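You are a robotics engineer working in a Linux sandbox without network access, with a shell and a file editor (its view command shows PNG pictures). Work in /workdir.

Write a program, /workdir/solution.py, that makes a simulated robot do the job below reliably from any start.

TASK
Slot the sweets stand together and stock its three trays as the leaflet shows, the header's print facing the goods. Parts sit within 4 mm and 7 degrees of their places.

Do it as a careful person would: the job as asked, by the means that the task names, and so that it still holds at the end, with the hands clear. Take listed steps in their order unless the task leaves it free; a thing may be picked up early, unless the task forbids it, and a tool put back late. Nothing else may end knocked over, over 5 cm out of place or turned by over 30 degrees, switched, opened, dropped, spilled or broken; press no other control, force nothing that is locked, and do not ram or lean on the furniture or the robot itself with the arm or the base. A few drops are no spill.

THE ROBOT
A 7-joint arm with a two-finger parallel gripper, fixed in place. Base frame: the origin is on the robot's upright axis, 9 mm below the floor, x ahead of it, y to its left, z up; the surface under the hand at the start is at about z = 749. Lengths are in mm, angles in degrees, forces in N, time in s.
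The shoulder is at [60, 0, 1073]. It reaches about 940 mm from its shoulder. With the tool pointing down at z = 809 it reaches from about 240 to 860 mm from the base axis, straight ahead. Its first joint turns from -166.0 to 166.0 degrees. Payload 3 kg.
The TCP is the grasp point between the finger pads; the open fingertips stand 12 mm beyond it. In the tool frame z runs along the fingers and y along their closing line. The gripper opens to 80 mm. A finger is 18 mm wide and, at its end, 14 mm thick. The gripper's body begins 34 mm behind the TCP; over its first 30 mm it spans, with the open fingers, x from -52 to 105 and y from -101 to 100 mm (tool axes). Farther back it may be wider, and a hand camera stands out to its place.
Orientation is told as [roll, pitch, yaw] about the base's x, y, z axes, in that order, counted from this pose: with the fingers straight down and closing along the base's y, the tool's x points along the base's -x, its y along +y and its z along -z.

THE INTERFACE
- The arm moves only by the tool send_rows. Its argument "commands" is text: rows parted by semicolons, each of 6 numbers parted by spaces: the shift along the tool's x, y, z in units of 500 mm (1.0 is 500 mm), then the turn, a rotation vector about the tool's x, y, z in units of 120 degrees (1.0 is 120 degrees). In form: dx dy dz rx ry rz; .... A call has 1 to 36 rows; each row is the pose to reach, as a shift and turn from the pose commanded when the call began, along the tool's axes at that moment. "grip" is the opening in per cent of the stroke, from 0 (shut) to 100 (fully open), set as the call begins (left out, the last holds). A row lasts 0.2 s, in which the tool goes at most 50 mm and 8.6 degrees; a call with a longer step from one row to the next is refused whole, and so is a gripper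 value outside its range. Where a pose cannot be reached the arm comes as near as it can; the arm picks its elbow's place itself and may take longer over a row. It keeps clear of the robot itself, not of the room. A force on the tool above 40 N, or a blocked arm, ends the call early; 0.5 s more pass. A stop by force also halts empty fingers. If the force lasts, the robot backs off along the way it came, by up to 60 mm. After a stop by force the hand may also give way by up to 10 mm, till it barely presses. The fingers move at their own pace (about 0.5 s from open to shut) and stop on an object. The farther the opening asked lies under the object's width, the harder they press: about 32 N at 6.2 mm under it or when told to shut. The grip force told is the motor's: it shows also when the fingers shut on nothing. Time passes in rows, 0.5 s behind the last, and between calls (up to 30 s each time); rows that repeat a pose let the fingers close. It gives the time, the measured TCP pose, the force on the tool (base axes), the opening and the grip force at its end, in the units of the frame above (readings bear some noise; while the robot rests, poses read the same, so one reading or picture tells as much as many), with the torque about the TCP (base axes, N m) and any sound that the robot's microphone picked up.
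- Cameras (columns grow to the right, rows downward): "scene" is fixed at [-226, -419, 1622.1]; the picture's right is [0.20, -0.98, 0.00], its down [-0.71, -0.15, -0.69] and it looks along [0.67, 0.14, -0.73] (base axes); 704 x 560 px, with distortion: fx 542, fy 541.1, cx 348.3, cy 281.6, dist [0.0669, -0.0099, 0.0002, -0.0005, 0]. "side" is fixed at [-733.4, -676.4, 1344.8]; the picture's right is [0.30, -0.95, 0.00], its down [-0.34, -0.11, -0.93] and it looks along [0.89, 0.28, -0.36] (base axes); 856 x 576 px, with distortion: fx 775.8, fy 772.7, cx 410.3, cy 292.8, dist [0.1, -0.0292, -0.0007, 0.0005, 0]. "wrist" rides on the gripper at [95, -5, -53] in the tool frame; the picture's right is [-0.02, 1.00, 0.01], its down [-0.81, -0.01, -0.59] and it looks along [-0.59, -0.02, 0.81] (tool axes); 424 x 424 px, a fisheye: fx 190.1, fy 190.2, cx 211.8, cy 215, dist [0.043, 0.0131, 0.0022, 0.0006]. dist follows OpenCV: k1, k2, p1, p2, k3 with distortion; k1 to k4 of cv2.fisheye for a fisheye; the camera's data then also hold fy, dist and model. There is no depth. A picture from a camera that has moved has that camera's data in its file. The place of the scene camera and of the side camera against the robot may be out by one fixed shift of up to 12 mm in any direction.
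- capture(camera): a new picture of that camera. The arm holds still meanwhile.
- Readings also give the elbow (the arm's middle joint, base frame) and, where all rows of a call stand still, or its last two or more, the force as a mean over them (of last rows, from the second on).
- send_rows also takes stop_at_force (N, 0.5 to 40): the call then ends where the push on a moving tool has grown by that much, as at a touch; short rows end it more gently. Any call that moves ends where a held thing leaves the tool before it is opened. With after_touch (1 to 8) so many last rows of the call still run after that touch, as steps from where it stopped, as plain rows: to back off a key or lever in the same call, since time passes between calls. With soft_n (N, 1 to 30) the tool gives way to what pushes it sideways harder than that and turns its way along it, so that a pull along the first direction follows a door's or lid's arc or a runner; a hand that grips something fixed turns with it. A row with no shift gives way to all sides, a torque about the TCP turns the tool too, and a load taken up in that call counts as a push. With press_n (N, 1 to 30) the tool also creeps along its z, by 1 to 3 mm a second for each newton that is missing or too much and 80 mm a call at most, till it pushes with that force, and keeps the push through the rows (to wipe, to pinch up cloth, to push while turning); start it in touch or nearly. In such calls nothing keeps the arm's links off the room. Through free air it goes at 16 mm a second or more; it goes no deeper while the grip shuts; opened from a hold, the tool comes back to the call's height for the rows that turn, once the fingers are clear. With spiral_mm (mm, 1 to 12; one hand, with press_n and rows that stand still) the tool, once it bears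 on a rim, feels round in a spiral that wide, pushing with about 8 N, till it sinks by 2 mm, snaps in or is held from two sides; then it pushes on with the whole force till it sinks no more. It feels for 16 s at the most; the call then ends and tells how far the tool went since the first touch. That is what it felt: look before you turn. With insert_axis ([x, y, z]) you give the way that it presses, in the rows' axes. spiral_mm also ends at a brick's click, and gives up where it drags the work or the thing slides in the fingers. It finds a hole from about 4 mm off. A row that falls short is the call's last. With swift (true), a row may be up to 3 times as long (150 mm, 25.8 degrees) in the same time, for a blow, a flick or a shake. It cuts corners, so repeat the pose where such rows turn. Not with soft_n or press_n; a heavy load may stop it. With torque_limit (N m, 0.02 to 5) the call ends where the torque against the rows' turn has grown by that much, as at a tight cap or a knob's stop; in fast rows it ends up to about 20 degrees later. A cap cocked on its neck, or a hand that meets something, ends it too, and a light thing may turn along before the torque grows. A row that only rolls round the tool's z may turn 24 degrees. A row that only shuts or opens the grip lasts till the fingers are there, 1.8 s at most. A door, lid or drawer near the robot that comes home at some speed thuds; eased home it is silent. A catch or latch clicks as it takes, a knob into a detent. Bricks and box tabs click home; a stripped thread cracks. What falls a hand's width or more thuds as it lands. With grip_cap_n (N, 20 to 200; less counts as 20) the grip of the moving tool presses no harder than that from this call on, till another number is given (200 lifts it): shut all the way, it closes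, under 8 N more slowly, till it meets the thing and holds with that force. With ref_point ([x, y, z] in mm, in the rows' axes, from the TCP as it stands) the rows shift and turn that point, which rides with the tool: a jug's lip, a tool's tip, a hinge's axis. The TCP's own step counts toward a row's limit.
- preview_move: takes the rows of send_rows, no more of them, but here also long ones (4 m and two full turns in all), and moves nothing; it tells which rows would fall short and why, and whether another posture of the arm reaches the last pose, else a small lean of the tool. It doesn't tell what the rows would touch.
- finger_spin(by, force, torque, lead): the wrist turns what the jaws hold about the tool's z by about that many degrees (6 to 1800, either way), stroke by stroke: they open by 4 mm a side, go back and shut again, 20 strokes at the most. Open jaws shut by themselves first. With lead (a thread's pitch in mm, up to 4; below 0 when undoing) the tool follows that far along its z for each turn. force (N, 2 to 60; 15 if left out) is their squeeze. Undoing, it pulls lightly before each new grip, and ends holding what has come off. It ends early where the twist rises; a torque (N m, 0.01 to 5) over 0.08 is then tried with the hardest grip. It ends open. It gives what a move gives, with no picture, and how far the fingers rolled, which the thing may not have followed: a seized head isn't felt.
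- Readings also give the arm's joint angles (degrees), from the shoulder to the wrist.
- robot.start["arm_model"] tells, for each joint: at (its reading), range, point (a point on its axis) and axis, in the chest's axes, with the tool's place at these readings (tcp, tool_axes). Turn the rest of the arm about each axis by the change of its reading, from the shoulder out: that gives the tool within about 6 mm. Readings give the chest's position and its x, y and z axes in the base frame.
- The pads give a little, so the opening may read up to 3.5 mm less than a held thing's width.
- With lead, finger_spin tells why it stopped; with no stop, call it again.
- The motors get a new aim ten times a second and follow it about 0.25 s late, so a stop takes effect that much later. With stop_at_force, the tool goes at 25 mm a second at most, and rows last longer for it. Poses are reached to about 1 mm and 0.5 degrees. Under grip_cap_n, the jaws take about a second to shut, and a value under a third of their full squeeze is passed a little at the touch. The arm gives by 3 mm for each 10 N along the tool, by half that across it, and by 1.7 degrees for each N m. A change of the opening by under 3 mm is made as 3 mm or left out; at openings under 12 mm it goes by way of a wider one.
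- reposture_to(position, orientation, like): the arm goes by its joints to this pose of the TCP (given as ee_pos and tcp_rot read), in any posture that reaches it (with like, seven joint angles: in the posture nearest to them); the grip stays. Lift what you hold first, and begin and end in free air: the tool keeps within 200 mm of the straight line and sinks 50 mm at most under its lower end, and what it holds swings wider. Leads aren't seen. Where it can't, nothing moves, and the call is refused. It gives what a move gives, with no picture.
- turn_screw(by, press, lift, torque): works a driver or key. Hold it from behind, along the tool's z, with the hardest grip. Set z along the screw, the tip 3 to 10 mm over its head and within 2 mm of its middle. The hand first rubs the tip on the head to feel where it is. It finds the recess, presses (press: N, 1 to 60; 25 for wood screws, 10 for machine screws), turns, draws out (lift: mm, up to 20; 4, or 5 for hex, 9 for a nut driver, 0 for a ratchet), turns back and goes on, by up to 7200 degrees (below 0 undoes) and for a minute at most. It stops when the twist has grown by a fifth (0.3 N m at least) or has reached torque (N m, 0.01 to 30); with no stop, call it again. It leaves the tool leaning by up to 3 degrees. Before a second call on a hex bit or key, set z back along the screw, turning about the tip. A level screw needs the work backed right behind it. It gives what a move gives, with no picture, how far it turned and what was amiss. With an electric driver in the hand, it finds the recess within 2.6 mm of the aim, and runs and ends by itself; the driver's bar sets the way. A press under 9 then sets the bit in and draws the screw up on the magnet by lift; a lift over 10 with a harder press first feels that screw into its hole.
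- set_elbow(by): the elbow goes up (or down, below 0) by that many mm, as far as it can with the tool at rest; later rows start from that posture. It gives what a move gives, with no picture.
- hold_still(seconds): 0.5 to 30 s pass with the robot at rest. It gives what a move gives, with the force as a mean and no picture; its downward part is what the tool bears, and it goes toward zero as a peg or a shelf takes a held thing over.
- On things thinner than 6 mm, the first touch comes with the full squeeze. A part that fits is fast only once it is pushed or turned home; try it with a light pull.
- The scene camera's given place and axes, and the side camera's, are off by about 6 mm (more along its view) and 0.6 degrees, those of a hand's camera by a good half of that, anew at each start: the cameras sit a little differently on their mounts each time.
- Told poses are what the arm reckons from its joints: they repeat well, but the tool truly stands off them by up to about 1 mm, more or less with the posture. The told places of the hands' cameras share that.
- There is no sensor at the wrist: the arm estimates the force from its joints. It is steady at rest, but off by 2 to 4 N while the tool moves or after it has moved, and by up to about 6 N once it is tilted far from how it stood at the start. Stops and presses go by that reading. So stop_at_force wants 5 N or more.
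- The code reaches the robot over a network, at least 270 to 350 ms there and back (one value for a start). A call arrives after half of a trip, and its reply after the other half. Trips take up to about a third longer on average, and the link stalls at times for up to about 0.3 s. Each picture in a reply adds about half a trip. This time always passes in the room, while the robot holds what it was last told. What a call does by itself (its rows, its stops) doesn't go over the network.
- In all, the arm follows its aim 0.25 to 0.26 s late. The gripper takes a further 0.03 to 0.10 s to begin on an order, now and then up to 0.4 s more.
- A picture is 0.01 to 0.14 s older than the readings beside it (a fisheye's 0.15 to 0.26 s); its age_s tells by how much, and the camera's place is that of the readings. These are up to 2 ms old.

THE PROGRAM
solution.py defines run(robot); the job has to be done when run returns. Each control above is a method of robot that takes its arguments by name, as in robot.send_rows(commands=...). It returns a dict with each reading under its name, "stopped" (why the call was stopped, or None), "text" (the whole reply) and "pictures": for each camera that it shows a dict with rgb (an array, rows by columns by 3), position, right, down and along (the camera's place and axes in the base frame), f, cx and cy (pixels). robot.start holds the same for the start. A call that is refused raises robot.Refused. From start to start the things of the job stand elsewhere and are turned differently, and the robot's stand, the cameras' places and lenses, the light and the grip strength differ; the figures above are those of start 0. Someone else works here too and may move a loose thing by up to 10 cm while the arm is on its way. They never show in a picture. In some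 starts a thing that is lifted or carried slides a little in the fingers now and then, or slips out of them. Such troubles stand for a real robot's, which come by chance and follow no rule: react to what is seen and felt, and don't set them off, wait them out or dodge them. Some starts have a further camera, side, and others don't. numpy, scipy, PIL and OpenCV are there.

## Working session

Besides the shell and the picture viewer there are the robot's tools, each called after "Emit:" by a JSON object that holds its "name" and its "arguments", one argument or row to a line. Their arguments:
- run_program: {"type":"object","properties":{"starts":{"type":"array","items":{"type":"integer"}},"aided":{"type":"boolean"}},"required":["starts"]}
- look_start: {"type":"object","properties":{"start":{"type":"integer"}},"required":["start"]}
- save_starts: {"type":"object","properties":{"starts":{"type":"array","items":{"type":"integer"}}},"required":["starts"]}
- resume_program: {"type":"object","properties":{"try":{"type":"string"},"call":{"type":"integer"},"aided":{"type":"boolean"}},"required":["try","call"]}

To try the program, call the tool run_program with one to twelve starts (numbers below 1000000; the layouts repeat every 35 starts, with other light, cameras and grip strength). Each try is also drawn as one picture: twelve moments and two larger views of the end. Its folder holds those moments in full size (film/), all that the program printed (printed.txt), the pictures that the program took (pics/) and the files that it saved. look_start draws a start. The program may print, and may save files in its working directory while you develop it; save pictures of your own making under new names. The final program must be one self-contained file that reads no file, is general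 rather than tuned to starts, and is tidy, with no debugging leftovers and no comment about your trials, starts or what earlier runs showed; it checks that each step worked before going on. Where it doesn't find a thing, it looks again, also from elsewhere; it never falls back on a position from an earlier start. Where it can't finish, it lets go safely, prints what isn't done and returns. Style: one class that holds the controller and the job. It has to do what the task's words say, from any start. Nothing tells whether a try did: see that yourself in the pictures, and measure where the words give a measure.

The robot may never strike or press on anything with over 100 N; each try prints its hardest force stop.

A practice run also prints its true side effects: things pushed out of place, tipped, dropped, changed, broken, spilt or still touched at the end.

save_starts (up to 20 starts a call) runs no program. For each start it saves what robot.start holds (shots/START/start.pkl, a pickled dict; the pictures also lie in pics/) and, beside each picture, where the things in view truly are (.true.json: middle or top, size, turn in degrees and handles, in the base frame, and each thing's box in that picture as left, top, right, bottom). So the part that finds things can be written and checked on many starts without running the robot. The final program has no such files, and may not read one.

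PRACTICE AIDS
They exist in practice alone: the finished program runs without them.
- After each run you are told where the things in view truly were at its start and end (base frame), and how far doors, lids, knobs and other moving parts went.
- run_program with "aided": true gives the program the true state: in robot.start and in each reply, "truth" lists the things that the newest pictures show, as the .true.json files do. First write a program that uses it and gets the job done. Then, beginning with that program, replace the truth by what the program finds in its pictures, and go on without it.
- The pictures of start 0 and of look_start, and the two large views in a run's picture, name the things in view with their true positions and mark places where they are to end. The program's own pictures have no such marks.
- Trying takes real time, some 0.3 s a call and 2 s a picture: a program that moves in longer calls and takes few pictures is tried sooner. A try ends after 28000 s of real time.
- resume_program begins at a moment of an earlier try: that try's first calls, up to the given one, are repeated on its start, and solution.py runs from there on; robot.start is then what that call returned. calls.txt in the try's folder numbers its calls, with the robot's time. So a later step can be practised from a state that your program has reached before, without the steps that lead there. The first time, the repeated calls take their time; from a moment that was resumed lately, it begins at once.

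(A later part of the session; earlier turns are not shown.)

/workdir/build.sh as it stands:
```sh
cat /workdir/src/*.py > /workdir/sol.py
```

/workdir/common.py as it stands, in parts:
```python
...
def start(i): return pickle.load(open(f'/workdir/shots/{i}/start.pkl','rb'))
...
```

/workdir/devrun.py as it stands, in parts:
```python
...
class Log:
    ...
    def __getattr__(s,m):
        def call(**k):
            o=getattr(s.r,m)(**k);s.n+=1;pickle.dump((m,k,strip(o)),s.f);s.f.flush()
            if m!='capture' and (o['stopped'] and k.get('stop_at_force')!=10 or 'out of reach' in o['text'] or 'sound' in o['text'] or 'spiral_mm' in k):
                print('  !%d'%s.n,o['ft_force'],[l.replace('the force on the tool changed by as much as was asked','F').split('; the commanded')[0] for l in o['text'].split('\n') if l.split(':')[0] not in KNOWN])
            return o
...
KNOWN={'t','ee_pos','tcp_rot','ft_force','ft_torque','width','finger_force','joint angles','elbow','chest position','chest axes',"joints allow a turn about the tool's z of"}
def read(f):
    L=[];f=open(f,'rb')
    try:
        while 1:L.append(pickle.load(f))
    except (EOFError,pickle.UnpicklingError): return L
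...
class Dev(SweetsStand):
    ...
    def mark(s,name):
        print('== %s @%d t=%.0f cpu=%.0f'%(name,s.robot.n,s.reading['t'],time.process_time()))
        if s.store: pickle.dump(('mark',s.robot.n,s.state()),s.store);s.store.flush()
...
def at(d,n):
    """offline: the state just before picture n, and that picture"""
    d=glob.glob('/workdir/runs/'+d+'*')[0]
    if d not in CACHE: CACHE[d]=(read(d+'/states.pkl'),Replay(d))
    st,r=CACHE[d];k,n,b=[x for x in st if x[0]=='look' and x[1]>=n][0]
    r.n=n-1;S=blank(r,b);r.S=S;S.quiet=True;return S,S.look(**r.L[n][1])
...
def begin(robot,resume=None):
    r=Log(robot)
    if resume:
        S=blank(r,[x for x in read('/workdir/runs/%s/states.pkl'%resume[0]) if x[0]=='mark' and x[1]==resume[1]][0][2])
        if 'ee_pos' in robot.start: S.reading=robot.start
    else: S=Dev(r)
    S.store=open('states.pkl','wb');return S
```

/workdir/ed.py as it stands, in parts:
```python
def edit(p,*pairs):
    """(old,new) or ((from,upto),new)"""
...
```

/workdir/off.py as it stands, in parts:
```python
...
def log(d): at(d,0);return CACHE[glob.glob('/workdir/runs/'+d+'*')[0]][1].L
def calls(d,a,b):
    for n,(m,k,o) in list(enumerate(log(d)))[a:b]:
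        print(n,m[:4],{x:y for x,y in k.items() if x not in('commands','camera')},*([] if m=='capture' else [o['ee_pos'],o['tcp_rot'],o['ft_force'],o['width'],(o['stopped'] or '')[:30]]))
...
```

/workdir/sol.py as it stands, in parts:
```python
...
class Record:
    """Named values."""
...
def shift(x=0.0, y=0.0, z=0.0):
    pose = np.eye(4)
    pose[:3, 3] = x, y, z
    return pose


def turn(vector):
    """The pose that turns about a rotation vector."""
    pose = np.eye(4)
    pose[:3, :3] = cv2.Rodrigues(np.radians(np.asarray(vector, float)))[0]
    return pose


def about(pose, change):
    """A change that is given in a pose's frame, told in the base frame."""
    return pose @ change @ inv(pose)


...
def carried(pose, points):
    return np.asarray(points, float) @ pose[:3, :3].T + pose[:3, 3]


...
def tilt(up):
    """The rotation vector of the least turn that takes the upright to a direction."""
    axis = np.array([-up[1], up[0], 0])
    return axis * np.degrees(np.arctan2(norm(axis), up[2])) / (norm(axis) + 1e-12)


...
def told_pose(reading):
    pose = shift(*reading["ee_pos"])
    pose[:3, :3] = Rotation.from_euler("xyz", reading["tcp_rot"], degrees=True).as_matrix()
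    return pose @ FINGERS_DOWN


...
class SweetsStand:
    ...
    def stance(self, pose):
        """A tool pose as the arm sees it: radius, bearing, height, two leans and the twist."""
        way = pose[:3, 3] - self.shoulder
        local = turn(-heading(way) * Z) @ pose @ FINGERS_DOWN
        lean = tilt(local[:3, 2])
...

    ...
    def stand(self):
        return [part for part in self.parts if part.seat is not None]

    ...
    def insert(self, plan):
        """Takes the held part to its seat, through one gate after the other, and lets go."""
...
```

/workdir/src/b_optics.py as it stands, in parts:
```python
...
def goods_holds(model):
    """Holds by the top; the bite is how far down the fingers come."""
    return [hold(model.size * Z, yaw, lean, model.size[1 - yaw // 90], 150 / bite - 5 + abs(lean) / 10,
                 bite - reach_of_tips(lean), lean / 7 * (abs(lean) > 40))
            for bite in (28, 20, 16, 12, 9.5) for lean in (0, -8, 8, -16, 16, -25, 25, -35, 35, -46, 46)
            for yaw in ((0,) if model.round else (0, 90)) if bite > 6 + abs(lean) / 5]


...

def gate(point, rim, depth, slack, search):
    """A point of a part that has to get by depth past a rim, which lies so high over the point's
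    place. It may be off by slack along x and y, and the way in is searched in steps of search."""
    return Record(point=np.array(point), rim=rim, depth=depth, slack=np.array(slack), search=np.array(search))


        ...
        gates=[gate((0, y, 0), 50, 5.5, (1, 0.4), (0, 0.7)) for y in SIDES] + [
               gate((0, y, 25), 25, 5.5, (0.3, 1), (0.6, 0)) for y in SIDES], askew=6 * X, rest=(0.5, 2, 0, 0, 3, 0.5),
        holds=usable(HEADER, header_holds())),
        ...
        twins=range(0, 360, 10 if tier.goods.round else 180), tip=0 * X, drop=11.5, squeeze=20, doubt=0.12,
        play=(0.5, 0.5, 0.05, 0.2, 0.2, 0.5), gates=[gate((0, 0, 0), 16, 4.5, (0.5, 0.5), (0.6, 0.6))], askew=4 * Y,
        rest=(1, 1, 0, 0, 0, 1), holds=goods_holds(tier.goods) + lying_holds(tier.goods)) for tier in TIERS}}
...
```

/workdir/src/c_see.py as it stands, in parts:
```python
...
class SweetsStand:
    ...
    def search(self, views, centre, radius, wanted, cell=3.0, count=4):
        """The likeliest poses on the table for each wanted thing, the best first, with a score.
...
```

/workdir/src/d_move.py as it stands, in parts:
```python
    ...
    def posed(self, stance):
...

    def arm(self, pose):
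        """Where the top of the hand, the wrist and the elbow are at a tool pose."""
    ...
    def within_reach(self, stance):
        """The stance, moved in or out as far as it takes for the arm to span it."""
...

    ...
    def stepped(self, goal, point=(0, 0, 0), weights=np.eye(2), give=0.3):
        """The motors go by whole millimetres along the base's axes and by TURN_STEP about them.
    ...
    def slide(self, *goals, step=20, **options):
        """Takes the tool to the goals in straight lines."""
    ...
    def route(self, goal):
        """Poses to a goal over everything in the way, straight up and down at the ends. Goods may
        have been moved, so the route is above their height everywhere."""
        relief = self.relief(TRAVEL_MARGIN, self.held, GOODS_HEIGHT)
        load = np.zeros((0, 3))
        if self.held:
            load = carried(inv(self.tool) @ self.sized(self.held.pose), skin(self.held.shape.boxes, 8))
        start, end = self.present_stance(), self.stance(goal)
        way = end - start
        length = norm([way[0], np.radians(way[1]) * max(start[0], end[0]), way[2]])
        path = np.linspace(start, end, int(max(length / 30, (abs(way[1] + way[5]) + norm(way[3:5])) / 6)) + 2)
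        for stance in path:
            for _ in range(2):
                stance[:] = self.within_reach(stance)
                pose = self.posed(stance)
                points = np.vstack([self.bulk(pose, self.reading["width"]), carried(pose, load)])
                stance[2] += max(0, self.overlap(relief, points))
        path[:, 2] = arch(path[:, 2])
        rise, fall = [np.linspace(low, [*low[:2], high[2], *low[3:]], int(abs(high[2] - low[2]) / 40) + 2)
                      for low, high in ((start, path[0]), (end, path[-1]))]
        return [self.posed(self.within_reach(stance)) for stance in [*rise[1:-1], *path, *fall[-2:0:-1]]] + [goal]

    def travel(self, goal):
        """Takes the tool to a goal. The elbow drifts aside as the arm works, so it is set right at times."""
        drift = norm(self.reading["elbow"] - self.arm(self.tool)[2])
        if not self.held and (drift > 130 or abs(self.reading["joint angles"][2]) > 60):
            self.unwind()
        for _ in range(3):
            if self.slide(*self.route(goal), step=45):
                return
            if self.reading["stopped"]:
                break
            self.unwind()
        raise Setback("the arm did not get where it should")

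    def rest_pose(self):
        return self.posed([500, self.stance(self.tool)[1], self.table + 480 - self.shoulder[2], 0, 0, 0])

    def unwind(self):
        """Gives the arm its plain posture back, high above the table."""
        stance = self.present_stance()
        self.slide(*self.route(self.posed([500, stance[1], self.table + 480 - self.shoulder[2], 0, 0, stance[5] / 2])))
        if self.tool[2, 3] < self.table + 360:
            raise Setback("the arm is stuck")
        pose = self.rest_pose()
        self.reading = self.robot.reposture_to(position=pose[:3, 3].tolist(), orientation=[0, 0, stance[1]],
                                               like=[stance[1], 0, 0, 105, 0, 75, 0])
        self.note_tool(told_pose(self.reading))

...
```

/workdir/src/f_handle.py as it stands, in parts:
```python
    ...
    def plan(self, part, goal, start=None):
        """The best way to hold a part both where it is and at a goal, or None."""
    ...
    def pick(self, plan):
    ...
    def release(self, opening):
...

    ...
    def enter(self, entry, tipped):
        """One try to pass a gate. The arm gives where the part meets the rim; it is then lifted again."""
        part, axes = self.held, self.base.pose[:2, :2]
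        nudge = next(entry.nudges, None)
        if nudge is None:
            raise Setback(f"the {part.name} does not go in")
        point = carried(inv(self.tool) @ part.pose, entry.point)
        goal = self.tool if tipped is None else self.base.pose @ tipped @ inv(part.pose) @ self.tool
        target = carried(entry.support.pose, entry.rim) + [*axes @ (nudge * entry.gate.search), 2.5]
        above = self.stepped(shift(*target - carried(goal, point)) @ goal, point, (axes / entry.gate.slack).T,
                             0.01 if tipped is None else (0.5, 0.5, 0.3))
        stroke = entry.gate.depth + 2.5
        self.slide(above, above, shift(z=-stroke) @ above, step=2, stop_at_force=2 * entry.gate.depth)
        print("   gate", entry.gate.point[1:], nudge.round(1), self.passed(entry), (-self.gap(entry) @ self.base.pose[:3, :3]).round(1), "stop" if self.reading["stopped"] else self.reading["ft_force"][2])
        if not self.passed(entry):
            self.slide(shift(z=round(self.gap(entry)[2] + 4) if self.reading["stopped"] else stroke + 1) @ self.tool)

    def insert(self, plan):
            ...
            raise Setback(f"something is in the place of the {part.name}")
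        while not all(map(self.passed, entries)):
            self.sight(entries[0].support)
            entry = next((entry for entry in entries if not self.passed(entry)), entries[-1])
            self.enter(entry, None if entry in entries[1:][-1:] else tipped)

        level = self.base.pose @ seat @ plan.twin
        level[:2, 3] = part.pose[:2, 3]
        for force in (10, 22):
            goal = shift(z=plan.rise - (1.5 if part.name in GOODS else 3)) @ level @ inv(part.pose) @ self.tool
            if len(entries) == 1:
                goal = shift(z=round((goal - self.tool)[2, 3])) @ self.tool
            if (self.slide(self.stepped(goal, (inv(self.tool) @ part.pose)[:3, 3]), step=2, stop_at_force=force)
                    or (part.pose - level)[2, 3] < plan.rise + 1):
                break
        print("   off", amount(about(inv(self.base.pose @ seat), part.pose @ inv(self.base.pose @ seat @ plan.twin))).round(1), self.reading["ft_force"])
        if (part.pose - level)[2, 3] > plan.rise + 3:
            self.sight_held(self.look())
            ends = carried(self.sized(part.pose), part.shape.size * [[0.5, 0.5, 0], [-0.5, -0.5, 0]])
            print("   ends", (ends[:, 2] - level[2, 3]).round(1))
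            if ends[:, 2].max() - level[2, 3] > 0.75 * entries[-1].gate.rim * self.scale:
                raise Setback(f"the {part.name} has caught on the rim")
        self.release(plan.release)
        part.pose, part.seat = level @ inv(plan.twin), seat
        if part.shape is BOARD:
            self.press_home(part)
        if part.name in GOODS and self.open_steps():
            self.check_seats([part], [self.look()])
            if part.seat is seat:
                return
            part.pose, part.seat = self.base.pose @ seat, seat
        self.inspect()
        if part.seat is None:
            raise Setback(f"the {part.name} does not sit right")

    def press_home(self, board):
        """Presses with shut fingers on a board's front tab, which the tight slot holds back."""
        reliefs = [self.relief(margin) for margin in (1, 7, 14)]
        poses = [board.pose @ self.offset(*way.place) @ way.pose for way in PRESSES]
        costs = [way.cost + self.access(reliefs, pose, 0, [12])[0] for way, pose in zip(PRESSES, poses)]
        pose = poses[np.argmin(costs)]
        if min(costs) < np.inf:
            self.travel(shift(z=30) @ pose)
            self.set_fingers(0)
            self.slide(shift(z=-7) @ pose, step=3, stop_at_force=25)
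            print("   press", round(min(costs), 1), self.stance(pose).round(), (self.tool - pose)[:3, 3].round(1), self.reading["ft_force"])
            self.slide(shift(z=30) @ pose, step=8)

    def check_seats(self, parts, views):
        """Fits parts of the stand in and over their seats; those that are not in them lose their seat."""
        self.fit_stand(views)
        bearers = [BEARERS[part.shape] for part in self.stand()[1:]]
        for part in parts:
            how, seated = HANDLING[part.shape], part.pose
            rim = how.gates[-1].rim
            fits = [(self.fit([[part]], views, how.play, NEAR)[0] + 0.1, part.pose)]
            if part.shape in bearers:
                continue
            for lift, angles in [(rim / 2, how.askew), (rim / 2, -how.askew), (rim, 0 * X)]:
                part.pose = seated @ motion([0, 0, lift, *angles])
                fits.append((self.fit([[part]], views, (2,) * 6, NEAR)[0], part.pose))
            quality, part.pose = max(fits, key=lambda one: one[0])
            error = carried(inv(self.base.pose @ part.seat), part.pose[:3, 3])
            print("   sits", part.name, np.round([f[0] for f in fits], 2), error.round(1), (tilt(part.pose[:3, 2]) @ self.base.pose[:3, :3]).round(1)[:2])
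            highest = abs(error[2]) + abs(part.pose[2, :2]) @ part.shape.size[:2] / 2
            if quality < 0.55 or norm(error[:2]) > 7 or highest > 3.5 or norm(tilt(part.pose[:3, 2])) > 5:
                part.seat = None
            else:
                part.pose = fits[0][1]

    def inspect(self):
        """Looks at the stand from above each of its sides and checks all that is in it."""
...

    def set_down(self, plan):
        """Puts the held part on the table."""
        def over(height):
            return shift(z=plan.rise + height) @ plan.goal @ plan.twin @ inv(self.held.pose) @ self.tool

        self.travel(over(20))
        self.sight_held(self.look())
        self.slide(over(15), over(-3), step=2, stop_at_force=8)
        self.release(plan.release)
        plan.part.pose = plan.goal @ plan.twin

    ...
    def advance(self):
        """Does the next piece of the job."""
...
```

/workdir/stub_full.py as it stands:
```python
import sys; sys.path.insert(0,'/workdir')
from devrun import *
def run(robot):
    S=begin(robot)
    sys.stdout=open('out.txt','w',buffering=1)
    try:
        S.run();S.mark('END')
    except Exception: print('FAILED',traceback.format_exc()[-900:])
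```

View /workdir/v/b.png

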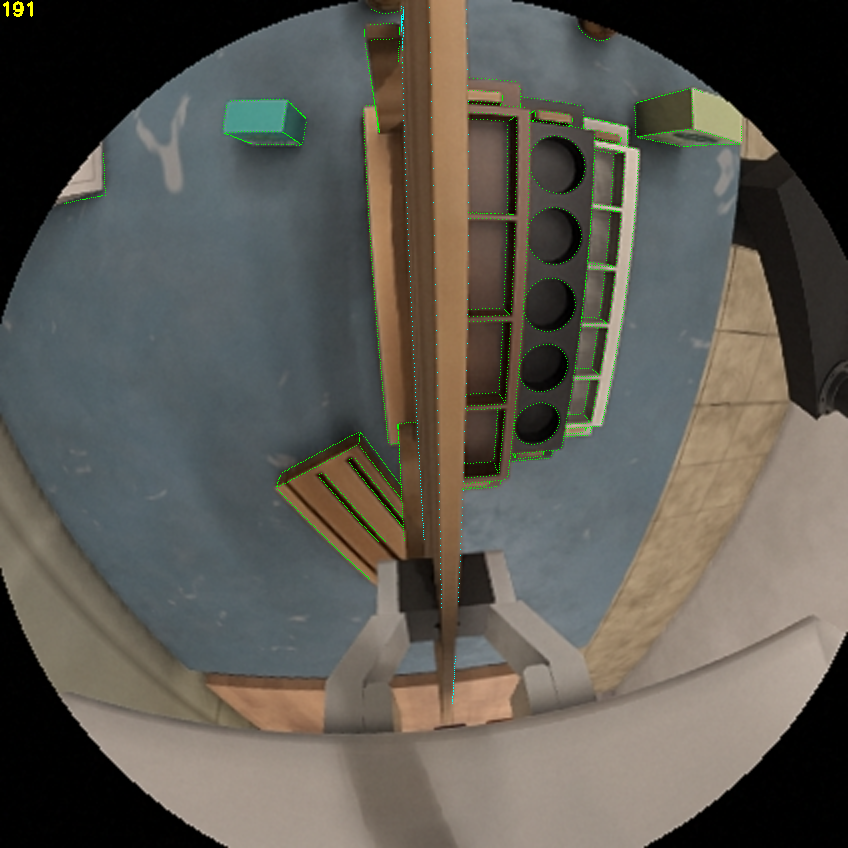

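```bash
cd /workdir && cat > t1.py <<'E'
from off import *
for s in range(16,26):
    d='022_start%d'%s;L=log(d);S,v=at(d,50);out=[];old=0;D=[]
    for n,(m,k,o) in enumerate(L):
        if m in('send_rows','reposture_to'):
            T=told_pose(o);e=np.array(o['elbow'])-S.arm(T)[2];st=S.stance(T)
            dr=carried(turn(-st[1]*Z),e)[1];D.append(abs(dr))
            if abs(dr-old)>45: out.append('%d:%s%d>%d(r%d t%d s%d)'%(n,'R'*(m[0]=='r'),old,dr,st[0],st[5],st[3]))
            old=dr
    print(s,'median %d p90 %d max %d'%(np.median(D),np.percentile(D,90),max(D)),' '.join(out)[:520])
E
python3 t1.py; cat stub_slip.py
```

```text
16 median 48 p90 80 max 171 43:-40>-102(r580 t75 s24) 55:-80>-33(r591 t-6 s0) 76:-10>-58(r771 t77 s0) 99:-5>-56(r705 t-38 s0) 145:-4>-89(r665 t52 s0) 275:13>-33(r539 t-33 s0) 304:-70>-9(r474 t-22 s2) 380:-89>-24(r558 t36 s10) 445:-76>-20(r607 t20 s-8) 457:-55>10(r377 t90 s8) 462:-4>-58(r595 t-19 s-2) 473:-68>15(r383 t88 s8) 475:15>-60(r384 t88 s7) 478:-37>163(r578 t-14 s-1) 490:R138>0(r499 t0 s0)
17 median 36 p90 85 max 211 22:8>-41(r566 t-11 s-24) 39:-33>-108(r754 t63 s17) 45:-108>-36(r573 t3 s1) 88:-14>-106(r617 t69 s0) 111:-15>-97(r691 t60 s0) 129:-80>-33(r602 t-16 s0) 134:-17>-88(r487 t56 s0) 152:-76>-30(r603 t-16 s0) 162:-11>-65(r650 t52 s-1) 199:-50>-1(r591 t-55 s0) 216:-61>-8(r369 t25 s0) 340:-31>-208(r540 t59 s30) 351:-210>-102(r499 t30 s0) 352:R-102>2(r500 t0 s0)
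18 median 31 p90 103 max 238 14:53>0(r433 t179 s0) 25:R62>0(r500 t0 s0) 41:18>-65(r681 t37 s17) 60:-113>108(r418 t180 s0) 66:R173>0(r500 t0 s0) 104:28>-49(r424 t35 s0) 111:-75>-6(r497 t-79 s1) 136:-32>20(r466 t-77 s1) 148:27>-47(r429 t92 s0) 149:-47>-113(r420 t179 s0) 154:-85>36(r493 t47 s0) 161:41>-40(r418 t-66 s1) 173:-14>-154(r415 t94 s0) 174:-154>-238(r420 t179 s0) 176:-238>-104(r500 t89 s0) 177:R-104>0(r500 t0 s0) 187:18>-44(r370 t87 s-1) 235:-39>-95(r415 t179 s0) 240:-72>101(r631 t93 s-7) 256:125>203(r342 t-75 s0) 264:R108>0(r499 t0 s0) 
19 median 46 p90 91 max 119 22:9>-39(r571 t-11 s-24) 29:-17>-105(r758 t47 s14) 35:-107>-40(r587 t5 s2) 76:-19>-75(r480 t49 s0) 99:-23>-95(r708 t61 s0) 117:-85>-38(r618 t-14 s0) 122:-25>-111(r610 t47 s0) 140:-91>-38(r618 t-13 s0) 205:-62>-10(r755 t-15 s0) 270:-46>0(r637 t-4 s0) 275:1>-54(r574 t29 s4) 302:-50>-5(r572 t-4 s0) 334:-38>-85(r618 t90 s34) 339:-90>-40(r627 t-12 s-7) 373:-100>-48(r612 t-2 s0) 402:-41>41(r500 t0 s0)
20 median 11 p90 48 max 71 14:-53>0(r528 t127 s0) 21:47>-22(r413 t0 s0) 40:16>-69(r739 t43 s13) 46:-71>-15(r555 t7 s2) 110:-6>-66(r669 t39 s0) 281:1>51(r676 t-3 s0) 286:51>0(r550 t-4 s0) 393:67>7(r592 t-12 s-7) 401:50>-4(r582 t-7 s-1)
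21 median 30 p90 110 max 203 51:11>-61(r662 t26 s4) 57:-75>70(r383 t156 s0) 66:79>-63(r509 t162 s0) 70:-62>54(r394 t179 s0) 75:85>-78(r643 t53 s16) 93:-65>89(r403 t180 s0) 98:123>194(r498 t40 s0) 117:R168>0(r500 t0 s0) 118:0>-64(r402 t180 s0) 142:7>-62(r402 t179 s0) 165:-5>-66(r402 t179 s0) 170:-27>26(r704 t55 s0) 175:25>-60(r368 t79 s-2) 190:-60>-136(r404 t179 s0) 192:-136>-40(r500 t90 s0) 215:31>-75(r401 t83 s15) 221:-84>98(r492 t90 s15) 232:92>176(r603 t50 s0) 237:180>132(r490 t85 s0) 249:R150>0(r499 t0 s0) 322:33>-11(r586 t63 s2) 345:26>-2
22 median 13 p90 114 max 232 26:40>-50(r790 t0 s0) 29:-50>-132(r648 t71 s0) 35:-141>-66(r548 t26 s0) 48:-74>119(r455 t4 s0) 50:119>37(r503 t25 s0) 53:37>-150(r597 t80 s19) 66:-164>-114(r438 t0 s0) 68:R-137>1(r500 t0 s0) 149:31>-48(r449 t3 s0) 154:-33>48(r665 t81 s0) 159:51>-3(r524 t-57 s1) 178:2>-101(r500 t-37 s0) 179:R-101>0(r500 t0 s0) 185:-3>48(r652 t-46 s0) 190:49>0(r358 t5 s0) 206:41>-14(r366 t-77 s0) 220:-62>35(r243 t188 s-3) 222:35>-23(r244 t188 s-3) 226:-35>53(r379 t108 s22) 231:75>8(r379 t108 s22) 234:5>174(r450 t-9 s6) 235:174>227(r4
23 median 29 p90 56 max 220 22:24>-34(r510 t-13 s-24) 26:-4>-54(r791 t0 s0) 29:-54>-145(r723 t55 s16) 34:-146>-215(r520 t162 s5) 44:-217>-144(r502 t95 s1) 46:R-134>1(r499 t0 s0) 114:9>-51(r538 t27 s0) 137:12>-51(r622 t31 s0) 149:-20>-72(r610 t25 s0) 156:-75>-27(r496 t83 s-2) 187:-29>18(r456 t85 s-1) 260:-48>21(r299 t14 s-2) 262:21>-34(r299 t14 s-1) 276:-49>6(r323 t-25 s0) 293:-48>13(r437 t0 s0) 298:16>-49(r589 t82 s0) 310:-47>1(r528 t0 s0) 314:2>-43(r541 t-56 s20) 336:-48>28(r629 t0 s0) 341:28>-33(r547 t131 s0) 370:-22>29(r487 t10 s-8) 375:30
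24 median 24 p90 90 max 148 14:44>-11(r565 t180 s0) 22:21>-53(r565 t-11 s-24) 29:-21>-68(r742 t0 s0) 33:-67>-5(r680 t-83 s0) 39:-10>-101(r736 t28 s13) 45:-118>-59(r560 t3 s1) 63:-29>-87(r789 t71 s18) 77:-31>-92(r788 t71 s18) 100:-31>-130(r684 t72 s0) 118:-125>-59(r605 t-17 s0) 123:-35>-147(r606 t58 s0) 142:R-95>1(r500 t0 s0) 266:-27>32(r688 t27 s2) 273:59>13(r700 t79 s0) 289:-9>58(r641 t3 s0) 294:58>-2(r564 t1 s0) 311:41>-3(r552 t26 s3) 384:-38>39(r634 t7 s0) 391:46>-19(r640 t140 s1)
25 median 21 p90 85 max 138 26:35>-51(r735 t0 s0) 35:-94>-8(r499 t0 s0) 54:-39>33(r506 t-25 s0) 59:51>-77(r747 t29 s0) 77:-56>26(r502 t-25 s0) 82:41>-70(r457 t43 s0) 89:-89>-28(r371 t67 s-2) 106:-25>29(r495 t-26 s0) 111:42>-99(r614 t41 s0) 118:-102>-22(r413 t72 s-1) 129:-23>57(r495 t-26 s0) 134:70>-121(r547 t42 s0) 141:-131>-55(r463 t74 s-2) 152:-53>100(r494 t-25 s0) 155:R97>0(r500 t0 s0) 199:-9>54(r352 t36 s0) 213:2>89(r503 t-54 s0) 219:102>-5(r372 t-19 s0) 230:-9>75(r552 t36 s0) 235:80>-18(r360 t77 s0) 253:51>-55(r351 t84 s0) 266:-29>21(r25
import sys; sys.path.insert(0,'/workdir')
from devrun import *
def run(robot):
    d,mark,name,c=('019_start13',350,'rose',(826,108)) if robot.start['t']>800 else ('019_start14',257,'mint',(715,-160))
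    S=begin(robot,(d,mark))
    sys.stdout=open('out.txt','w',buffering=1)
    S.tool=told_pose(robot.start);S.quiet=False
    S.parts.remove(min((p for p in S.parts if name in p.name and p.seat is None),key=lambda p:norm(p.pose[:2,3]-(c or 0))))
    try:
        S.recover();S.run();S.mark('END')
    except Exception: print('FAILED',traceback.format_exc()[-900:])
```

```bash
cd /workdir && cat > solution.py <<'E'
import sys; sys.path.insert(0,'/workdir')
from devrun import *
def run(robot):
    r=robot.start;print(r['elbow'],r['joint angles'],r['ee_pos'],r['tcp_rot'],r['t'])
    for by in (200,200,20):
        r=robot.set_elbow(by=by);print(r['elbow'],r['joint angles'],r['ee_pos'],r['tcp_rot'],r['t'],r['stopped'],[l for l in r['text'].split('\n') if l.split(':')[0] not in KNOWN])
E
sed -n 255,258p runs/022_start18/calls.txt | cut -c1-100; grep "== header" runs/022_start{16,18,23}/out.txt
```

```text
255 621.8 s send_rows
256 627.9 s send_rows
257 628.2 s capture
258 630.4 s send_rows
runs/022_start16/out.txt:== header @166 t=424 cpu=67
runs/022_start18/out.txt:== header @180 t=473 cpu=68
runs/022_start23/out.txt:== header @170 t=428 cpu=69
runs/022_start23/out.txt:== header @180 t=453 cpu=70
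```

Emit:
{"name": "resume_program", "arguments": {
  "try": "022_start18",
  "call": 256,
  "aided": true
}}

```text
start 18: the program ran to its end; ended at 632 s after 3 calls; force stops 1, the hardest at 40 N; side effects: none; picture: runs/023_start18/film.png
truly, at the start (base frame, mm): side board middle [608.0, 388.0, 824.0], turned 6.0 degrees; side board middle [641.0, 391.0, 824.0], turned 6.0 degrees; white stand tray middle [245.0, 383.0, 746.0], turned -81.0 degrees; mint gum pack middle [687.0, -67.0, 764.0], turned -1.0 degrees; mint gum pack middle [385.0, -106.0, 764.0], turned 86.0 degrees; lemon drop pack middle [488.0, -208.0, 764.0], turned 46.0 degrees; cherry drop pack middle [505.0, -273.0, 764.0], turned 159.0 degrees; cherry drop pack middle [317.0, 67.0, 764.0], turned -24.0 degrees; black stand tray middle [444.0, 472.0, 746.0], turned 104.0 degrees; hazelnut tube middle [557.0, -457.0, 771.0], turned 23.0 degrees; peanut tube middle [542.0, -360.0, 771.0], turned -135.0 degrees; raisin tube middle [473.0, -430.0, 771.0], turned 166.0 degrees; peanut tube middle [472.0, -97.0, 771.0], turned -131.0 degrees; hazelnut tube middle [722.0, 199.0, 771.0], turned -4.0 degrees; brown stand tray middle [354.0, 378.0, 746.0], turned -78.0 degrees; rose delight pack middle [670.0, 28.0, 771.0], turned -148.0 degrees
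truly, at the end (base frame, mm): side board middle [435.0, 205.0, 823.0], turned 109.0 degrees; side board middle [510.0, -10.0, 823.0], turned 109.0 degrees; white stand tray middle [531.0, 117.0, 774.0], turned 109.0 degrees; mint gum pack middle [559.0, 39.0, 796.0], turned -71.0 degrees; mint gum pack middle [385.0, -106.0, 764.0], turned 86.0 degrees; lemon drop pack middle [488.0, -208.0, 764.0], turned 46.0 degrees; cherry drop pack middle [505.0, -273.0, 764.0], turned 159.0 degrees; cherry drop pack middle [699.0, -284.0, 764.0], turned -90.0 degrees; black stand tray middle [485.0, 101.0, 802.0], turned -71.0 degrees; hazelnut tube middle [557.0, -457.0, 771.0], turned 23.0 degrees; peanut tube middle [542.0, -360.0, 771.0], turned -135.0 degrees; raisin tube middle [473.0, -430.0, 771.0], turned 166.0 degrees; peanut tube middle [472.0, -97.0, 771.0], turned -131.0 degrees; hazelnut tube middle [722.0, 199.0, 771.0], turned -4.0 degrees; brown stand tray middle [439.0, 86.0, 829.0], turned 109.0 degrees; rose delight pack middle [670.0, 28.0, 771.0], turned -148.0 degrees
[91.1, 203.8, 1325.9] [102.9, 43.1, -112.9, 161.3, 52.1, 53.1, 38.2] [385.5, -105.7, 925.7] [-0.3, 0.2, -93.3] 627.9
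[46.1, 69.9, 1392.0] [135.9, 23.2, -150.1, 164.7, 19.0, 37.6, 61.8] [385.5, -105.8, 925.7] [-0.3, 0.2, -93.3] 629.8 None ['out of reach, approached as far as the arm can: row 1', 'stops so far: 1, the hardest at 40 N']
[46.1, 71.1, 1392.1] [135.8, 23.3, -150.0, 164.6, 19.0, 37.7, 61.7] [385.6, -105.8, 925.9] [-0.3, 0.2, -93.3] 630.9 None ['out of reach, approached as far as the arm can: row 1', 'stops so far: 1, the hardest at 40 N']
[46.1, 71.1, 1392.1] [135.8, 23.2, -150.0, 164.6, 19.0, 37.7, 61.7] [385.5, -105.8, 925.9] [-0.3, 0.2, -93.3] 632.0 None ['stops so far: 1, the hardest at 40 N']
```

```bash
cd /workdir && cat ed.py && cat > t1.py <<'E'
from ed import edit
edit('src/b_optics.py',
('''def gate(point, rim, depth, slack, search):
    """A point of a part that has to get by depth past a rim, which lies so high over the point's
    place. It may be off by slack along x and y, and the way in is searched in steps of search."""
    return Record(point=np.array(point), rim=rim, depth=depth, slack=np.array(slack), search=np.array(search))
''','''def gate(point, rim, depth, slack, search, sway=()):
    """A point of a part that has to get by depth past a rim, which lies so high over the point's
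    place. It may be off by slack along x and y. The way in is searched in steps of search from
    try to try, and by the shifts of sway on the way down."""
    return Record(point=np.array(point), rim=rim, depth=depth, slack=np.array(slack), search=np.array(search),
                  sway=sway)


CROSSES = [(x, y, z) for z in (-2, -3.3, -4.6) for x, y in [(0, 0), (2, 0), (-2, 0), (0, 0), (0, 2), (0, -2), (0, 0)]]
'''),
("(0.3, 1), (0.6, 0)) for y","(0.3, 1), (0.8, 0.6), CROSSES) for y"),
("-35, 35, -46, 46)","-35, 35, -46)"),
("(0.5, 0.5), (0.6, 0.6))]","(0.5, 0.5), (0.8, 0.8))]"))
edit('src/d_move.py',
('''        """Poses to a goal over everything in the way, straight up and down at the ends. Goods may
        have been moved, so the route is above their height everywhere."""''','''        """Poses straight up and over everything in the way, and those straight down to a goal.
        Goods may have been moved, so the route is above their height everywhere."""'''),
('''        return [self.posed(self.within_reach(stance)) for stance in [*rise[1:-1], *path, *fall[-2:0:-1]]] + [goal]
''','''        over, down = [[self.posed(self.within_reach(stance)) for stance in stances]
                      for stances in ([*rise[1:-1], *path], fall[-2:0:-1])]
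        return over, down + [goal]
'''),
(('''        drift = norm(''','''            if self.reading["stopped"]:'''),'''        if not self.held and abs(self.reading["joint angles"][2]) > 60:
            self.unwind()
        for _ in range(3):
            over, down = self.route(goal)
            if self.slide(*over, step=45):
                if norm(self.reading["elbow"] - self.arm(self.tool)[2]) > 90:
                    self.reading = self.robot.set_elbow(by=150)
                if self.slide(*down, step=45):
                    return
'''),
('''        self.slide(*self.route(self.posed([500, stance[1], self.table + 480 - self.shoulder[2], 0, 0, stance[5] / 2])))
''','''        over, down = self.route(self.rest_pose(stance[5] / 2))
        self.slide(*over, *down)
'''),
('''    def rest_pose(self):
        return self.posed([500, self.stance(self.tool)[1], self.table + 480 - self.shoulder[2], 0, 0, 0])''','''    def rest_pose(self, twist=0.0):
        return self.posed([500, self.stance(self.tool)[1], self.table + 480 - self.shoulder[2], 0, 0, twist])'''))
edit('src/f_handle.py',
('''        self.slide(above, above, shift(z=-stroke) @ above, step=2, stop_at_force=2 * entry.gate.depth)
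''','''        path = [shift(*way) @ above for way in [*entry.gate.sway, -stroke * Z]]
        self.slide(above, above, *path, step=2.1, stop_at_force=2 * entry.gate.depth)
'''),
('''        for force in (10, 22):
            goal = shift(z=plan.rise - (1.5 if part.name in GOODS else 3)) @ level''','''        height = plan.rise + 2 if plan.rise else -1.5 if part.name in GOODS else -3
        for force in (10, 22):
            goal = shift(z=height) @ level'''),
("if (part.pose - level)[2, 3] > plan.rise + 3:","if (part.pose - level)[2, 3] > max(height + 1.5, 3):"),
('''        self.inspect()
        if part.seat is None:''','''        self.inspect()
        self.straighten()
        if part.seat is None:'''),
('''    def set_down(self, plan):''','''    def straighten(self):
        """The boards have play in the base, so the stand may lean. Draws it upright by its header."""
        for header in 2 * [part for part in self.stand() if part.shape is HEADER]:
            lean, seat = (inv(self.base.pose) @ header.pose)[1, 3], header.seat
            if seat is not None and abs(lean) > 1.8 and (plan := self.plan(header, header.pose)):
                print("   leant", round(lean, 1))
                self.pick(plan)
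                self.held, header.seat = None, seat
                self.slide(self.stepped(about(self.base.pose, shift(y=-lean)) @ self.tool), step=1, stop_at_force=15)
                self.release(plan.opening)
                self.inspect()

    def set_down(self, plan):'''),
("or highest > 3.5 or norm(tilt(part.pose[:3, 2])) > 5:","or highest > 3.5 + 2.5 * (part.name in GOODS) or norm(tilt(part.pose[:3, 2])) > 5:"))
E
python3 t1.py; grep -n -B2 -A8 "sits cherry" runs/022_start23/out.txt | grep sits | cut -c1-110 | grep cherry;  grep "sits pist" runs/022_start24/out.txt
```

```text
def edit(p,*pairs):
    """(old,new) or ((from,upto),new)"""
    p='/workdir/'+p;s=open(p).read()
    for a,b in pairs:
        if isinstance(a,tuple):
            i=s.index(a[0]);j=s.index(a[1],i) if a[1] else len(s);s=s[:i]+b+s[j:]
        else:
            assert a in s,(p,a);s=s.replace(a,b)
    open(p,'w').write(s)
119:   sits cherry pack [0.77 0.24 0.39 0.37] [-0.9  1.4 -0. ] [-0.1 -0.1]
131:   sits cherry pack [0.95 0.42 0.19 0.38] [-1.5  1.5 -0. ] [-0.1  0. ]
198:   sits cherry pack [0.96 0.94 0.96 0.76] [0.5 2.4 3.4] [-0.6 -1.4]
206:   sits cherry pack [0.99 0.87 0.88 0.79] [-0.8  2.   0. ] [-0.1 -0.2]
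231:   sits cherry pack [1.07 0.94 0.96 0.78] [ 0.2 -0.3  0. ] [-0. -0.]
239:   sits cherry pack [1.05 0.8  0.81 0.79] [-0.8  0.6  0. ] [-0.1 -0.2]
   sits pistachio pack [1.06 0.62 0.98 0.63] [-0.3 -0.9  0. ] [ 0.  -0.1]
   sits pistachio pack [1.06 0.64 0.96 0.6 ] [-1.1  0.4  0. ] [ 0.  -0.2]
   sits pistachio pack [1.01 0.37 0.84 0.46] [-0.5  3.6  0. ] [-0.2 -0.2]
   sits pistachio pack [0.84 0.35 0.84 0.41] [-1.   0.6  3.5] [-0.3 -0.9]
```

```bash
cd /workdir && cat > t1.py <<'E'
from ed import edit
edit('src/f_handle.py',
("path = [shift(*way) @ above for","path = [about(self.base.pose, shift(*way)) @ above for"),
("self.held, header.seat = None, seat","header.seat = seat"))
E
python3 t1.py; sh build.sh; cat > stub_res.py <<'E'
import sys; sys.path.insert(0,'/workdir')
from devrun import *
STEPS=1
def run(robot):
    t='%.1f s'%robot.start['t'];p=list(robot.start['ee_pos']) if 'ee_pos' in robot.start else None
    for d in sorted(glob.glob('/workdir/runs/*/out.txt'),reverse=True):
        d=d[:-8];n=[int(l.split()[0]) for l in open(d+'/calls.txt') if ' '+t in l] if os.path.exists(d+'/calls.txt') else []
        if n and '@%d '%n[0] in open(d+'/out.txt').read(): break
    print(d,n)
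    S=begin(robot,(d.split('/')[-1],n[0]))
    sys.stdout=open('out.txt','w',buffering=1);S.quiet=False
    try:
        if STEPS:
            for _ in range(STEPS): S.advance()
        else: S.run()
        S.mark('END')
    except Exception: print('FAILED',traceback.format_exc()[-900:])
E
cp stub_res.py solution.py; sed -n 166p runs/022_start16/calls.txt;  sed -n 180p runs/022_start18/calls.txt; python3 -c "
from off import *
print({k:v for k,v in log('022_start16')[166][2].items() if k not in ('pictures','truth')})"
```

```text
166 424.6 s capture
180 473.7 s capture
{'stopped': None, 'text': 'taken', 'taken': ''}
```

```bash
cd /workdir && cat > stub_res.py <<'E'
import sys; sys.path.insert(0,'/workdir')
from devrun import *
STEPS=1
CASES=[('022_start16',166),('022_start18',180),('022_start23',180),('022_start25',157)]
def run(robot):
    r=robot.start
    def far(c):
        o=read('/workdir/runs/%s/log.pkl'%c[0])[c[1]][2]
        w=lambda r:np.array(r['ee_pos'] if 'ee_pos' in r else r['pictures']['wrist']['position'])
        return norm(w(o)-w(r))
    S=begin(robot,min(CASES,key=far))
    sys.stdout=open('out.txt','w',buffering=1);S.quiet=False
    try:
        for _ in range(STEPS): S.advance()
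        if not STEPS: S.run()
        S.mark('END')
    except Exception: print('FAILED',traceback.format_exc()[-900:])
E
cp stub_res.py solution.py
```

```text
(no output)
```

Emit:
{"name": "resume_program", "arguments": {
  "try": "022_start16",
  "call": 166,
  "aided": true
}}

```text
start 16: the program ran to its end; ended at 509 s after 35 calls; force stops 0; side effects: none; picture: runs/024_start16/film.png
truly, at the start (base frame, mm): side board middle [151.0, 758.0, 827.0], turned 75.0 degrees; side board middle [159.0, 790.0, 827.0], turned 75.0 degrees; white stand tray middle [26.0, 705.0, 747.0], turned -36.0 degrees; mint gum pack middle [721.0, 188.0, 766.0], turned 31.0 degrees; mint gum pack middle [447.0, 551.0, 766.0], turned -142.0 degrees; lemon drop pack middle [508.0, 143.0, 766.0], turned 167.0 degrees; cherry drop pack middle [677.0, 409.0, 766.0], turned -29.0 degrees; cherry drop pack middle [497.0, 69.0, 766.0], turned -157.0 degrees; black stand tray middle [129.0, 392.0, 747.0], turned 143.0 degrees; hazelnut tube middle [528.0, 347.0, 773.0], turned -58.0 degrees; peanut tube middle [475.0, 425.0, 773.0], turned -124.0 degrees; raisin tube middle [614.0, 257.0, 773.0], turned 42.0 degrees; peanut tube middle [474.0, 202.0, 773.0], turned -45.0 degrees; hazelnut tube middle [373.0, 312.0, 773.0], turned -2.0 degrees; brown stand tray middle [-87.0, 636.0, 747.0], turned 157.0 degrees; rose delight pack middle [494.0, 696.0, 773.0], turned 76.0 degrees
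truly, at the end (base frame, mm): side board middle [340.0, 443.0, 826.0], turned -40.0 degrees; side board middle [165.0, 589.0, 826.0], turned -40.0 degrees; white stand tray middle [213.0, 469.0, 776.0], turned -40.0 degrees; mint gum pack middle [721.0, 188.0, 766.0], turned 31.0 degrees; mint gum pack middle [447.0, 551.0, 766.0], turned -142.0 degrees; lemon drop pack middle [508.0, 143.0, 766.0], turned 167.0 degrees; cherry drop pack middle [677.0, 409.0, 766.0], turned -29.0 degrees; cherry drop pack middle [497.0, 69.0, 766.0], turned -157.0 degrees; black stand tray middle [244.0, 506.0, 804.0], turned 140.0 degrees; hazelnut tube middle [528.0, 347.0, 773.0], turned -58.0 degrees; peanut tube middle [475.0, 425.0, 773.0], turned -124.0 degrees; raisin tube middle [614.0, 257.0, 773.0], turned 42.0 degrees; peanut tube middle [474.0, 202.0, 773.0], turned -45.0 degrees; hazelnut tube middle [373.0, 312.0, 773.0], turned -2.0 degrees; brown stand tray middle [275.0, 543.0, 832.0], turned 140.0 degrees; rose delight pack middle [623.0, 140.0, 773.0], turned 90.0 degrees
```

Emit:
{"name": "resume_program", "arguments": {
  "try": "022_start18",
  "call": 180,
  "aided": true
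}}

```text
start 18: the program ran to its end; ended at 592 s after 50 calls; force stops 1, the hardest at 40 N; side effects: none; picture: runs/025_start18/film.png
truly, at the start (base frame, mm): side board middle [608.0, 388.0, 824.0], turned 6.0 degrees; side board middle [641.0, 391.0, 824.0], turned 6.0 degrees; white stand tray middle [245.0, 383.0, 746.0], turned -81.0 degrees; mint gum pack middle [687.0, -67.0, 764.0], turned -1.0 degrees; mint gum pack middle [385.0, -106.0, 764.0], turned 86.0 degrees; lemon drop pack middle [488.0, -208.0, 764.0], turned 46.0 degrees; cherry drop pack middle [505.0, -273.0, 764.0], turned 159.0 degrees; cherry drop pack middle [317.0, 67.0, 764.0], turned -24.0 degrees; black stand tray middle [444.0, 472.0, 746.0], turned 104.0 degrees; hazelnut tube middle [557.0, -457.0, 771.0], turned 23.0 degrees; peanut tube middle [542.0, -360.0, 771.0], turned -135.0 degrees; raisin tube middle [473.0, -430.0, 771.0], turned 166.0 degrees; peanut tube middle [472.0, -97.0, 771.0], turned -131.0 degrees; hazelnut tube middle [722.0, 199.0, 771.0], turned -4.0 degrees; brown stand tray middle [354.0, 378.0, 746.0], turned -78.0 degrees; rose delight pack middle [670.0, 28.0, 771.0], turned -148.0 degrees
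truly, at the end (base frame, mm): side board middle [452.0, 212.0, 823.0], turned 106.0 degrees; side board middle [513.0, -7.0, 823.0], turned 106.0 degrees; white stand tray middle [542.0, 118.0, 774.0], turned 106.0 degrees; mint gum pack middle [687.0, -67.0, 764.0], turned -1.0 degrees; mint gum pack middle [385.0, -106.0, 764.0], turned 86.0 degrees; lemon drop pack middle [488.0, -208.0, 764.0], turned 46.0 degrees; cherry drop pack middle [505.0, -273.0, 764.0], turned 159.0 degrees; cherry drop pack middle [699.0, -284.0, 764.0], turned -90.0 degrees; black stand tray middle [496.0, 105.0, 802.0], turned -75.0 degrees; hazelnut tube middle [557.0, -457.0, 771.0], turned 23.0 degrees; peanut tube middle [542.0, -360.0, 771.0], turned -135.0 degrees; raisin tube middle [473.0, -430.0, 771.0], turned 166.0 degrees; peanut tube middle [472.0, -97.0, 771.0], turned -131.0 degrees; hazelnut tube middle [722.0, 199.0, 771.0], turned -4.0 degrees; brown stand tray middle [449.0, 93.0, 829.0], turned 106.0 degrees; rose delight pack middle [670.0, 28.0, 771.0], turned -148.0 degrees
```

```bash
cd /workdir && cat runs/02[45]_*/out.txt | cut -c1-150
```

```text
== header @0 t=425 cpu=2
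   plan header cost 5.5 open 18/10 rise 0.0 [0.0, 28.2, 85.4, 0.0, 0.0, 90.0] [791.0, 81.0, -246.0, -0.0, 0.0, -95.0]
   width 3.7 3.8 29.4
   gate [122   0] [0. 0.] True [ 0.9  0.8 -4.4] 1.0
   gate [-122    0] [0. 0.] True [ 0.7  0.7 -5. ] 2.6
   SLID 18 [-0.1, 0.2, 1.5, 0.1, -1.6, 0.0]
   gate [122  25] [0. 0.] True [ 0.5 -0.6 -5.2] 0.7
   SLID 21 [-0.0, -0.0, 0.3, 0.1, -2.1, -0.0]
   gate [122  25] [0. 0.] True [ 0.9  0.8 -5.2] 1.9
   gate [-122   25] [0. 0.] True [ 0.6  1.2 -4. ] 0.0
   off [ 1.4 -1.1 -1.9 -0.6 -0.3 -0.2] [0.0, -0.7, 4.1]
   sits header [1.03 0.4  0.42 0.54] [ 0.7 -0.4  0. ] [-0.   0.1]
   sits white tray [1.08 0.98 0.98 0.97] [ 0.3 -0.4  0. ] [0.  0.1]
   sits black tray [1.07 0.97 0.97 0.97] [-0.2 -0.4  0. ] [0. 0.]
   sits brown tray [1.06 0.96 0.96 0.65] [ 0.  -0.4  0. ] [ 0. -0.]
   print 0.57 0.0
== END @35 t=508 cpu=8
== header @0 t=474 cpu=2
   plan header cost 3.6 open 18/10 rise 0.0 [0.0, -27.9, 84.7, 0.0, 0.0, -90.0] [742.0, 35.0, -248.0, -0.0, 0.0, 61.0]
   fit pick [4] header q0.98 [1.6, 0.6, 0.0, -0.0, 0.1, 0.4]
   width 3.6 3.7 38.5
   gate [122   0] [0. 0.] True [-0.  -0.8 -4.9] 1.8
   SLID 15 [-0.0, 0.5, 0.5, 0.0, -1.1, 0.1]
   gate [-122    0] [0. 0.] True [-0.5 -1.7 -5.5] 4.1
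   gate [122  25] [0. 0.] True [ 0.3 -0.2 -4.2] 4.6
   gate [-122   25] [0. 0.] True [-0.6  0.3 -5.5] 5.6
   off [ 0.   2.1  0.4  0.5 -0.   0.1] [-5.1, -3.2, 11.1]
   sits header [1.08 0.34 0.42 0.48] [2. 2. 0.] [ 0.  -0.6]
   sits brown tray [1.04 0.49 0.57 0.65] [ 0.9  1.4 -0. ] [ 0. -0.]
   sits white tray [1.08 0.98 0.98 0.93] [ 1.4 -0.2  0. ] [ 0.  -0.1]
   sits black tray [1.01 0.91 0.91 0.91] [ 1.1  0.5 -0. ] [-0. -0.]
   print 0.55 0.0
   leant 2.0
   plan header cost 3.7 open 18/10 rise 0.0 [0.0, 27.9, 84.7, 0.0, 0.0, 90.0] [366.0, 9.0, -127.0, -0.0, 1.0, -83.0]
   width 3.6 3.7 38.8
  !45 [-0.8, -2.0, -0.9] ['out of reach, approached as far as the arm can: row 1', 'stops so far: 1, the hardest at 40 N']
   sits header [1.06 0.35 0.44 0.49] [2.1 0.6 0.2] [ 0.1 -0.2]
   sits brown tray [1.03 0.9  0.87 0.64] [ 0.9  0.7 -0. ] [ 0. -0.]
   sits white tray [1.08 0.98 0.98 0.93] [1.3 0.  0. ] [ 0.  -0.1]
   sits black tray [1.  0.9 0.9 0.9] [ 1.1  0.4 -0. ] [-0. -0.]
   print 0.53 0.0
== END @50 t=591 cpu=10
```

```bash
cd /workdir && for d in runs/022*; do grep -m1 -B3 -A3 "stops so far: 1" $d/out.txt | cut -c1-230; done; python3 -c "
from off import *
calls('022_start18',172,178)
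for n in (173,174,175): print(log('022_start18')[n][2].get('joint angles'),log('022_start18')[n][2].get('elbow'))"
```

```text
   gate [0 0] [1.1 1.4] True [-0.1 -1.  -6.8] 4.5
   off [-0.1 -0.8  0.8 -0.5  0.1 -0.1] [-0.4, 0.1, 5.8]
   press 7.9 [ 513.    1. -284.   -0.    0.   15.] [ 1.   0.1 -0.1] [-5.5, -2.9, 19.6]
  !97 [-0.4, -0.3, 1.8] ['stops so far: 1, the hardest at 40 N', 'stopped in row 2: the force on the tool passed its limit at 40 N (the readings are from after the stop)']
   sits side board [1.01 0.51 0.9  0.72] [-0.2 -0.7  0. ] [-1.2 -0. ]
   sits side board [1.   0.51 0.84 0.66] [-0.5 -0.1  0. ] [0.1 0. ]
== white tray @102 t=282 cpu=55
   off [ 0.3  0.1 -0.3  0.   0.3 -0.5] [1.6, 1.1, 9.4]
  !52 [-2.5, 0.3, 7.7] ['stopped in row 14: F']
   press 8.0 [ 363.    5. -277.   -0.    0.    1.] [-0.   0.3  0.4] [-2.5, 0.3, 7.7]
  !53 [0.2, 0.7, 1.8] ['stops so far: 1, the hardest at 40 N', 'stopped in row 2: the force on the tool passed its limit at 40 N (the readings are from after the stop)']
   sits side board [0.99 0.64 0.74 0.61] [-0.1  0.  -0. ] [ 0.4 -0. ]
== side board @57 t=160 cpu=47
   plan side board cost 11.7 open 18/10 rise 0.0 [76.4, 0.0, 170.7, 0.0, 0.0, 0.0] [746.0, 44.0, -157.0, -0.0, 0.0, 30.0]
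172 send {} [454.8, 68.5, 879.6] [-0.1, 0.2, -73.9] [1.3, -1.2, 0.5] 54.4 
173 send {} [474.0, 29.0, 981.4] [0.0, -0.1, 98.3] [-2.0, -0.3, 0.9] 54.4 
174 send {} [480.4, 8.1, 1025.7] [-0.3, 0.0, -179.3] [-1.2, -1.8, 0.8] 54.4 
175 capt {}
176 send {} [560.0, 10.5, 1215.8] [0.3, 0.0, 91.1] [-1.3, 0.4, 0.1] 54.4 
177 repo {'position': [559.7898305094237, 10.495587323233252, 1215.9342616341403], 'orientation': [0, 0, np.float64(1.0585488446477946)], 'like': [np.float64(1.0585488446477946), 0, 0, 105, 0, 75, 0]} [559.9, 10.8, 1216.0] [0.1, -0.1, 1.1] [-2.2, -1.9, 1.2] 54.4 
[66.7, -32.1, -63.0, 147.9, -35.8, 53.9, -67.5] [74.0, -154.2, 1360.9]
[74.8, -51.3, -66.5, 142.1, -48.4, 72.3, -142.2] [73.9, -238.1, 1295.8]
None None
```

```bash
cd /workdir && cat > t1.py <<'E'
from ed import edit
edit('src/f_handle.py',
("self.slide(shift(z=-7) @ pose, step=3, stop_at_force=25)","self.slide(shift(z=-6) @ pose, step=3, stop_at_force=25)"),
("self.slide(shift(z=30) @ pose, step=8)","self.slide(shift(z=30) @ pose, step=3)"))
edit('devrun.py',("if m!='capture' and (","if m not in('capture','set_elbow') and ("))
E
python3 t1.py; sh build.sh; cp stub_full.py solution.py
```

```text
(no output)
```

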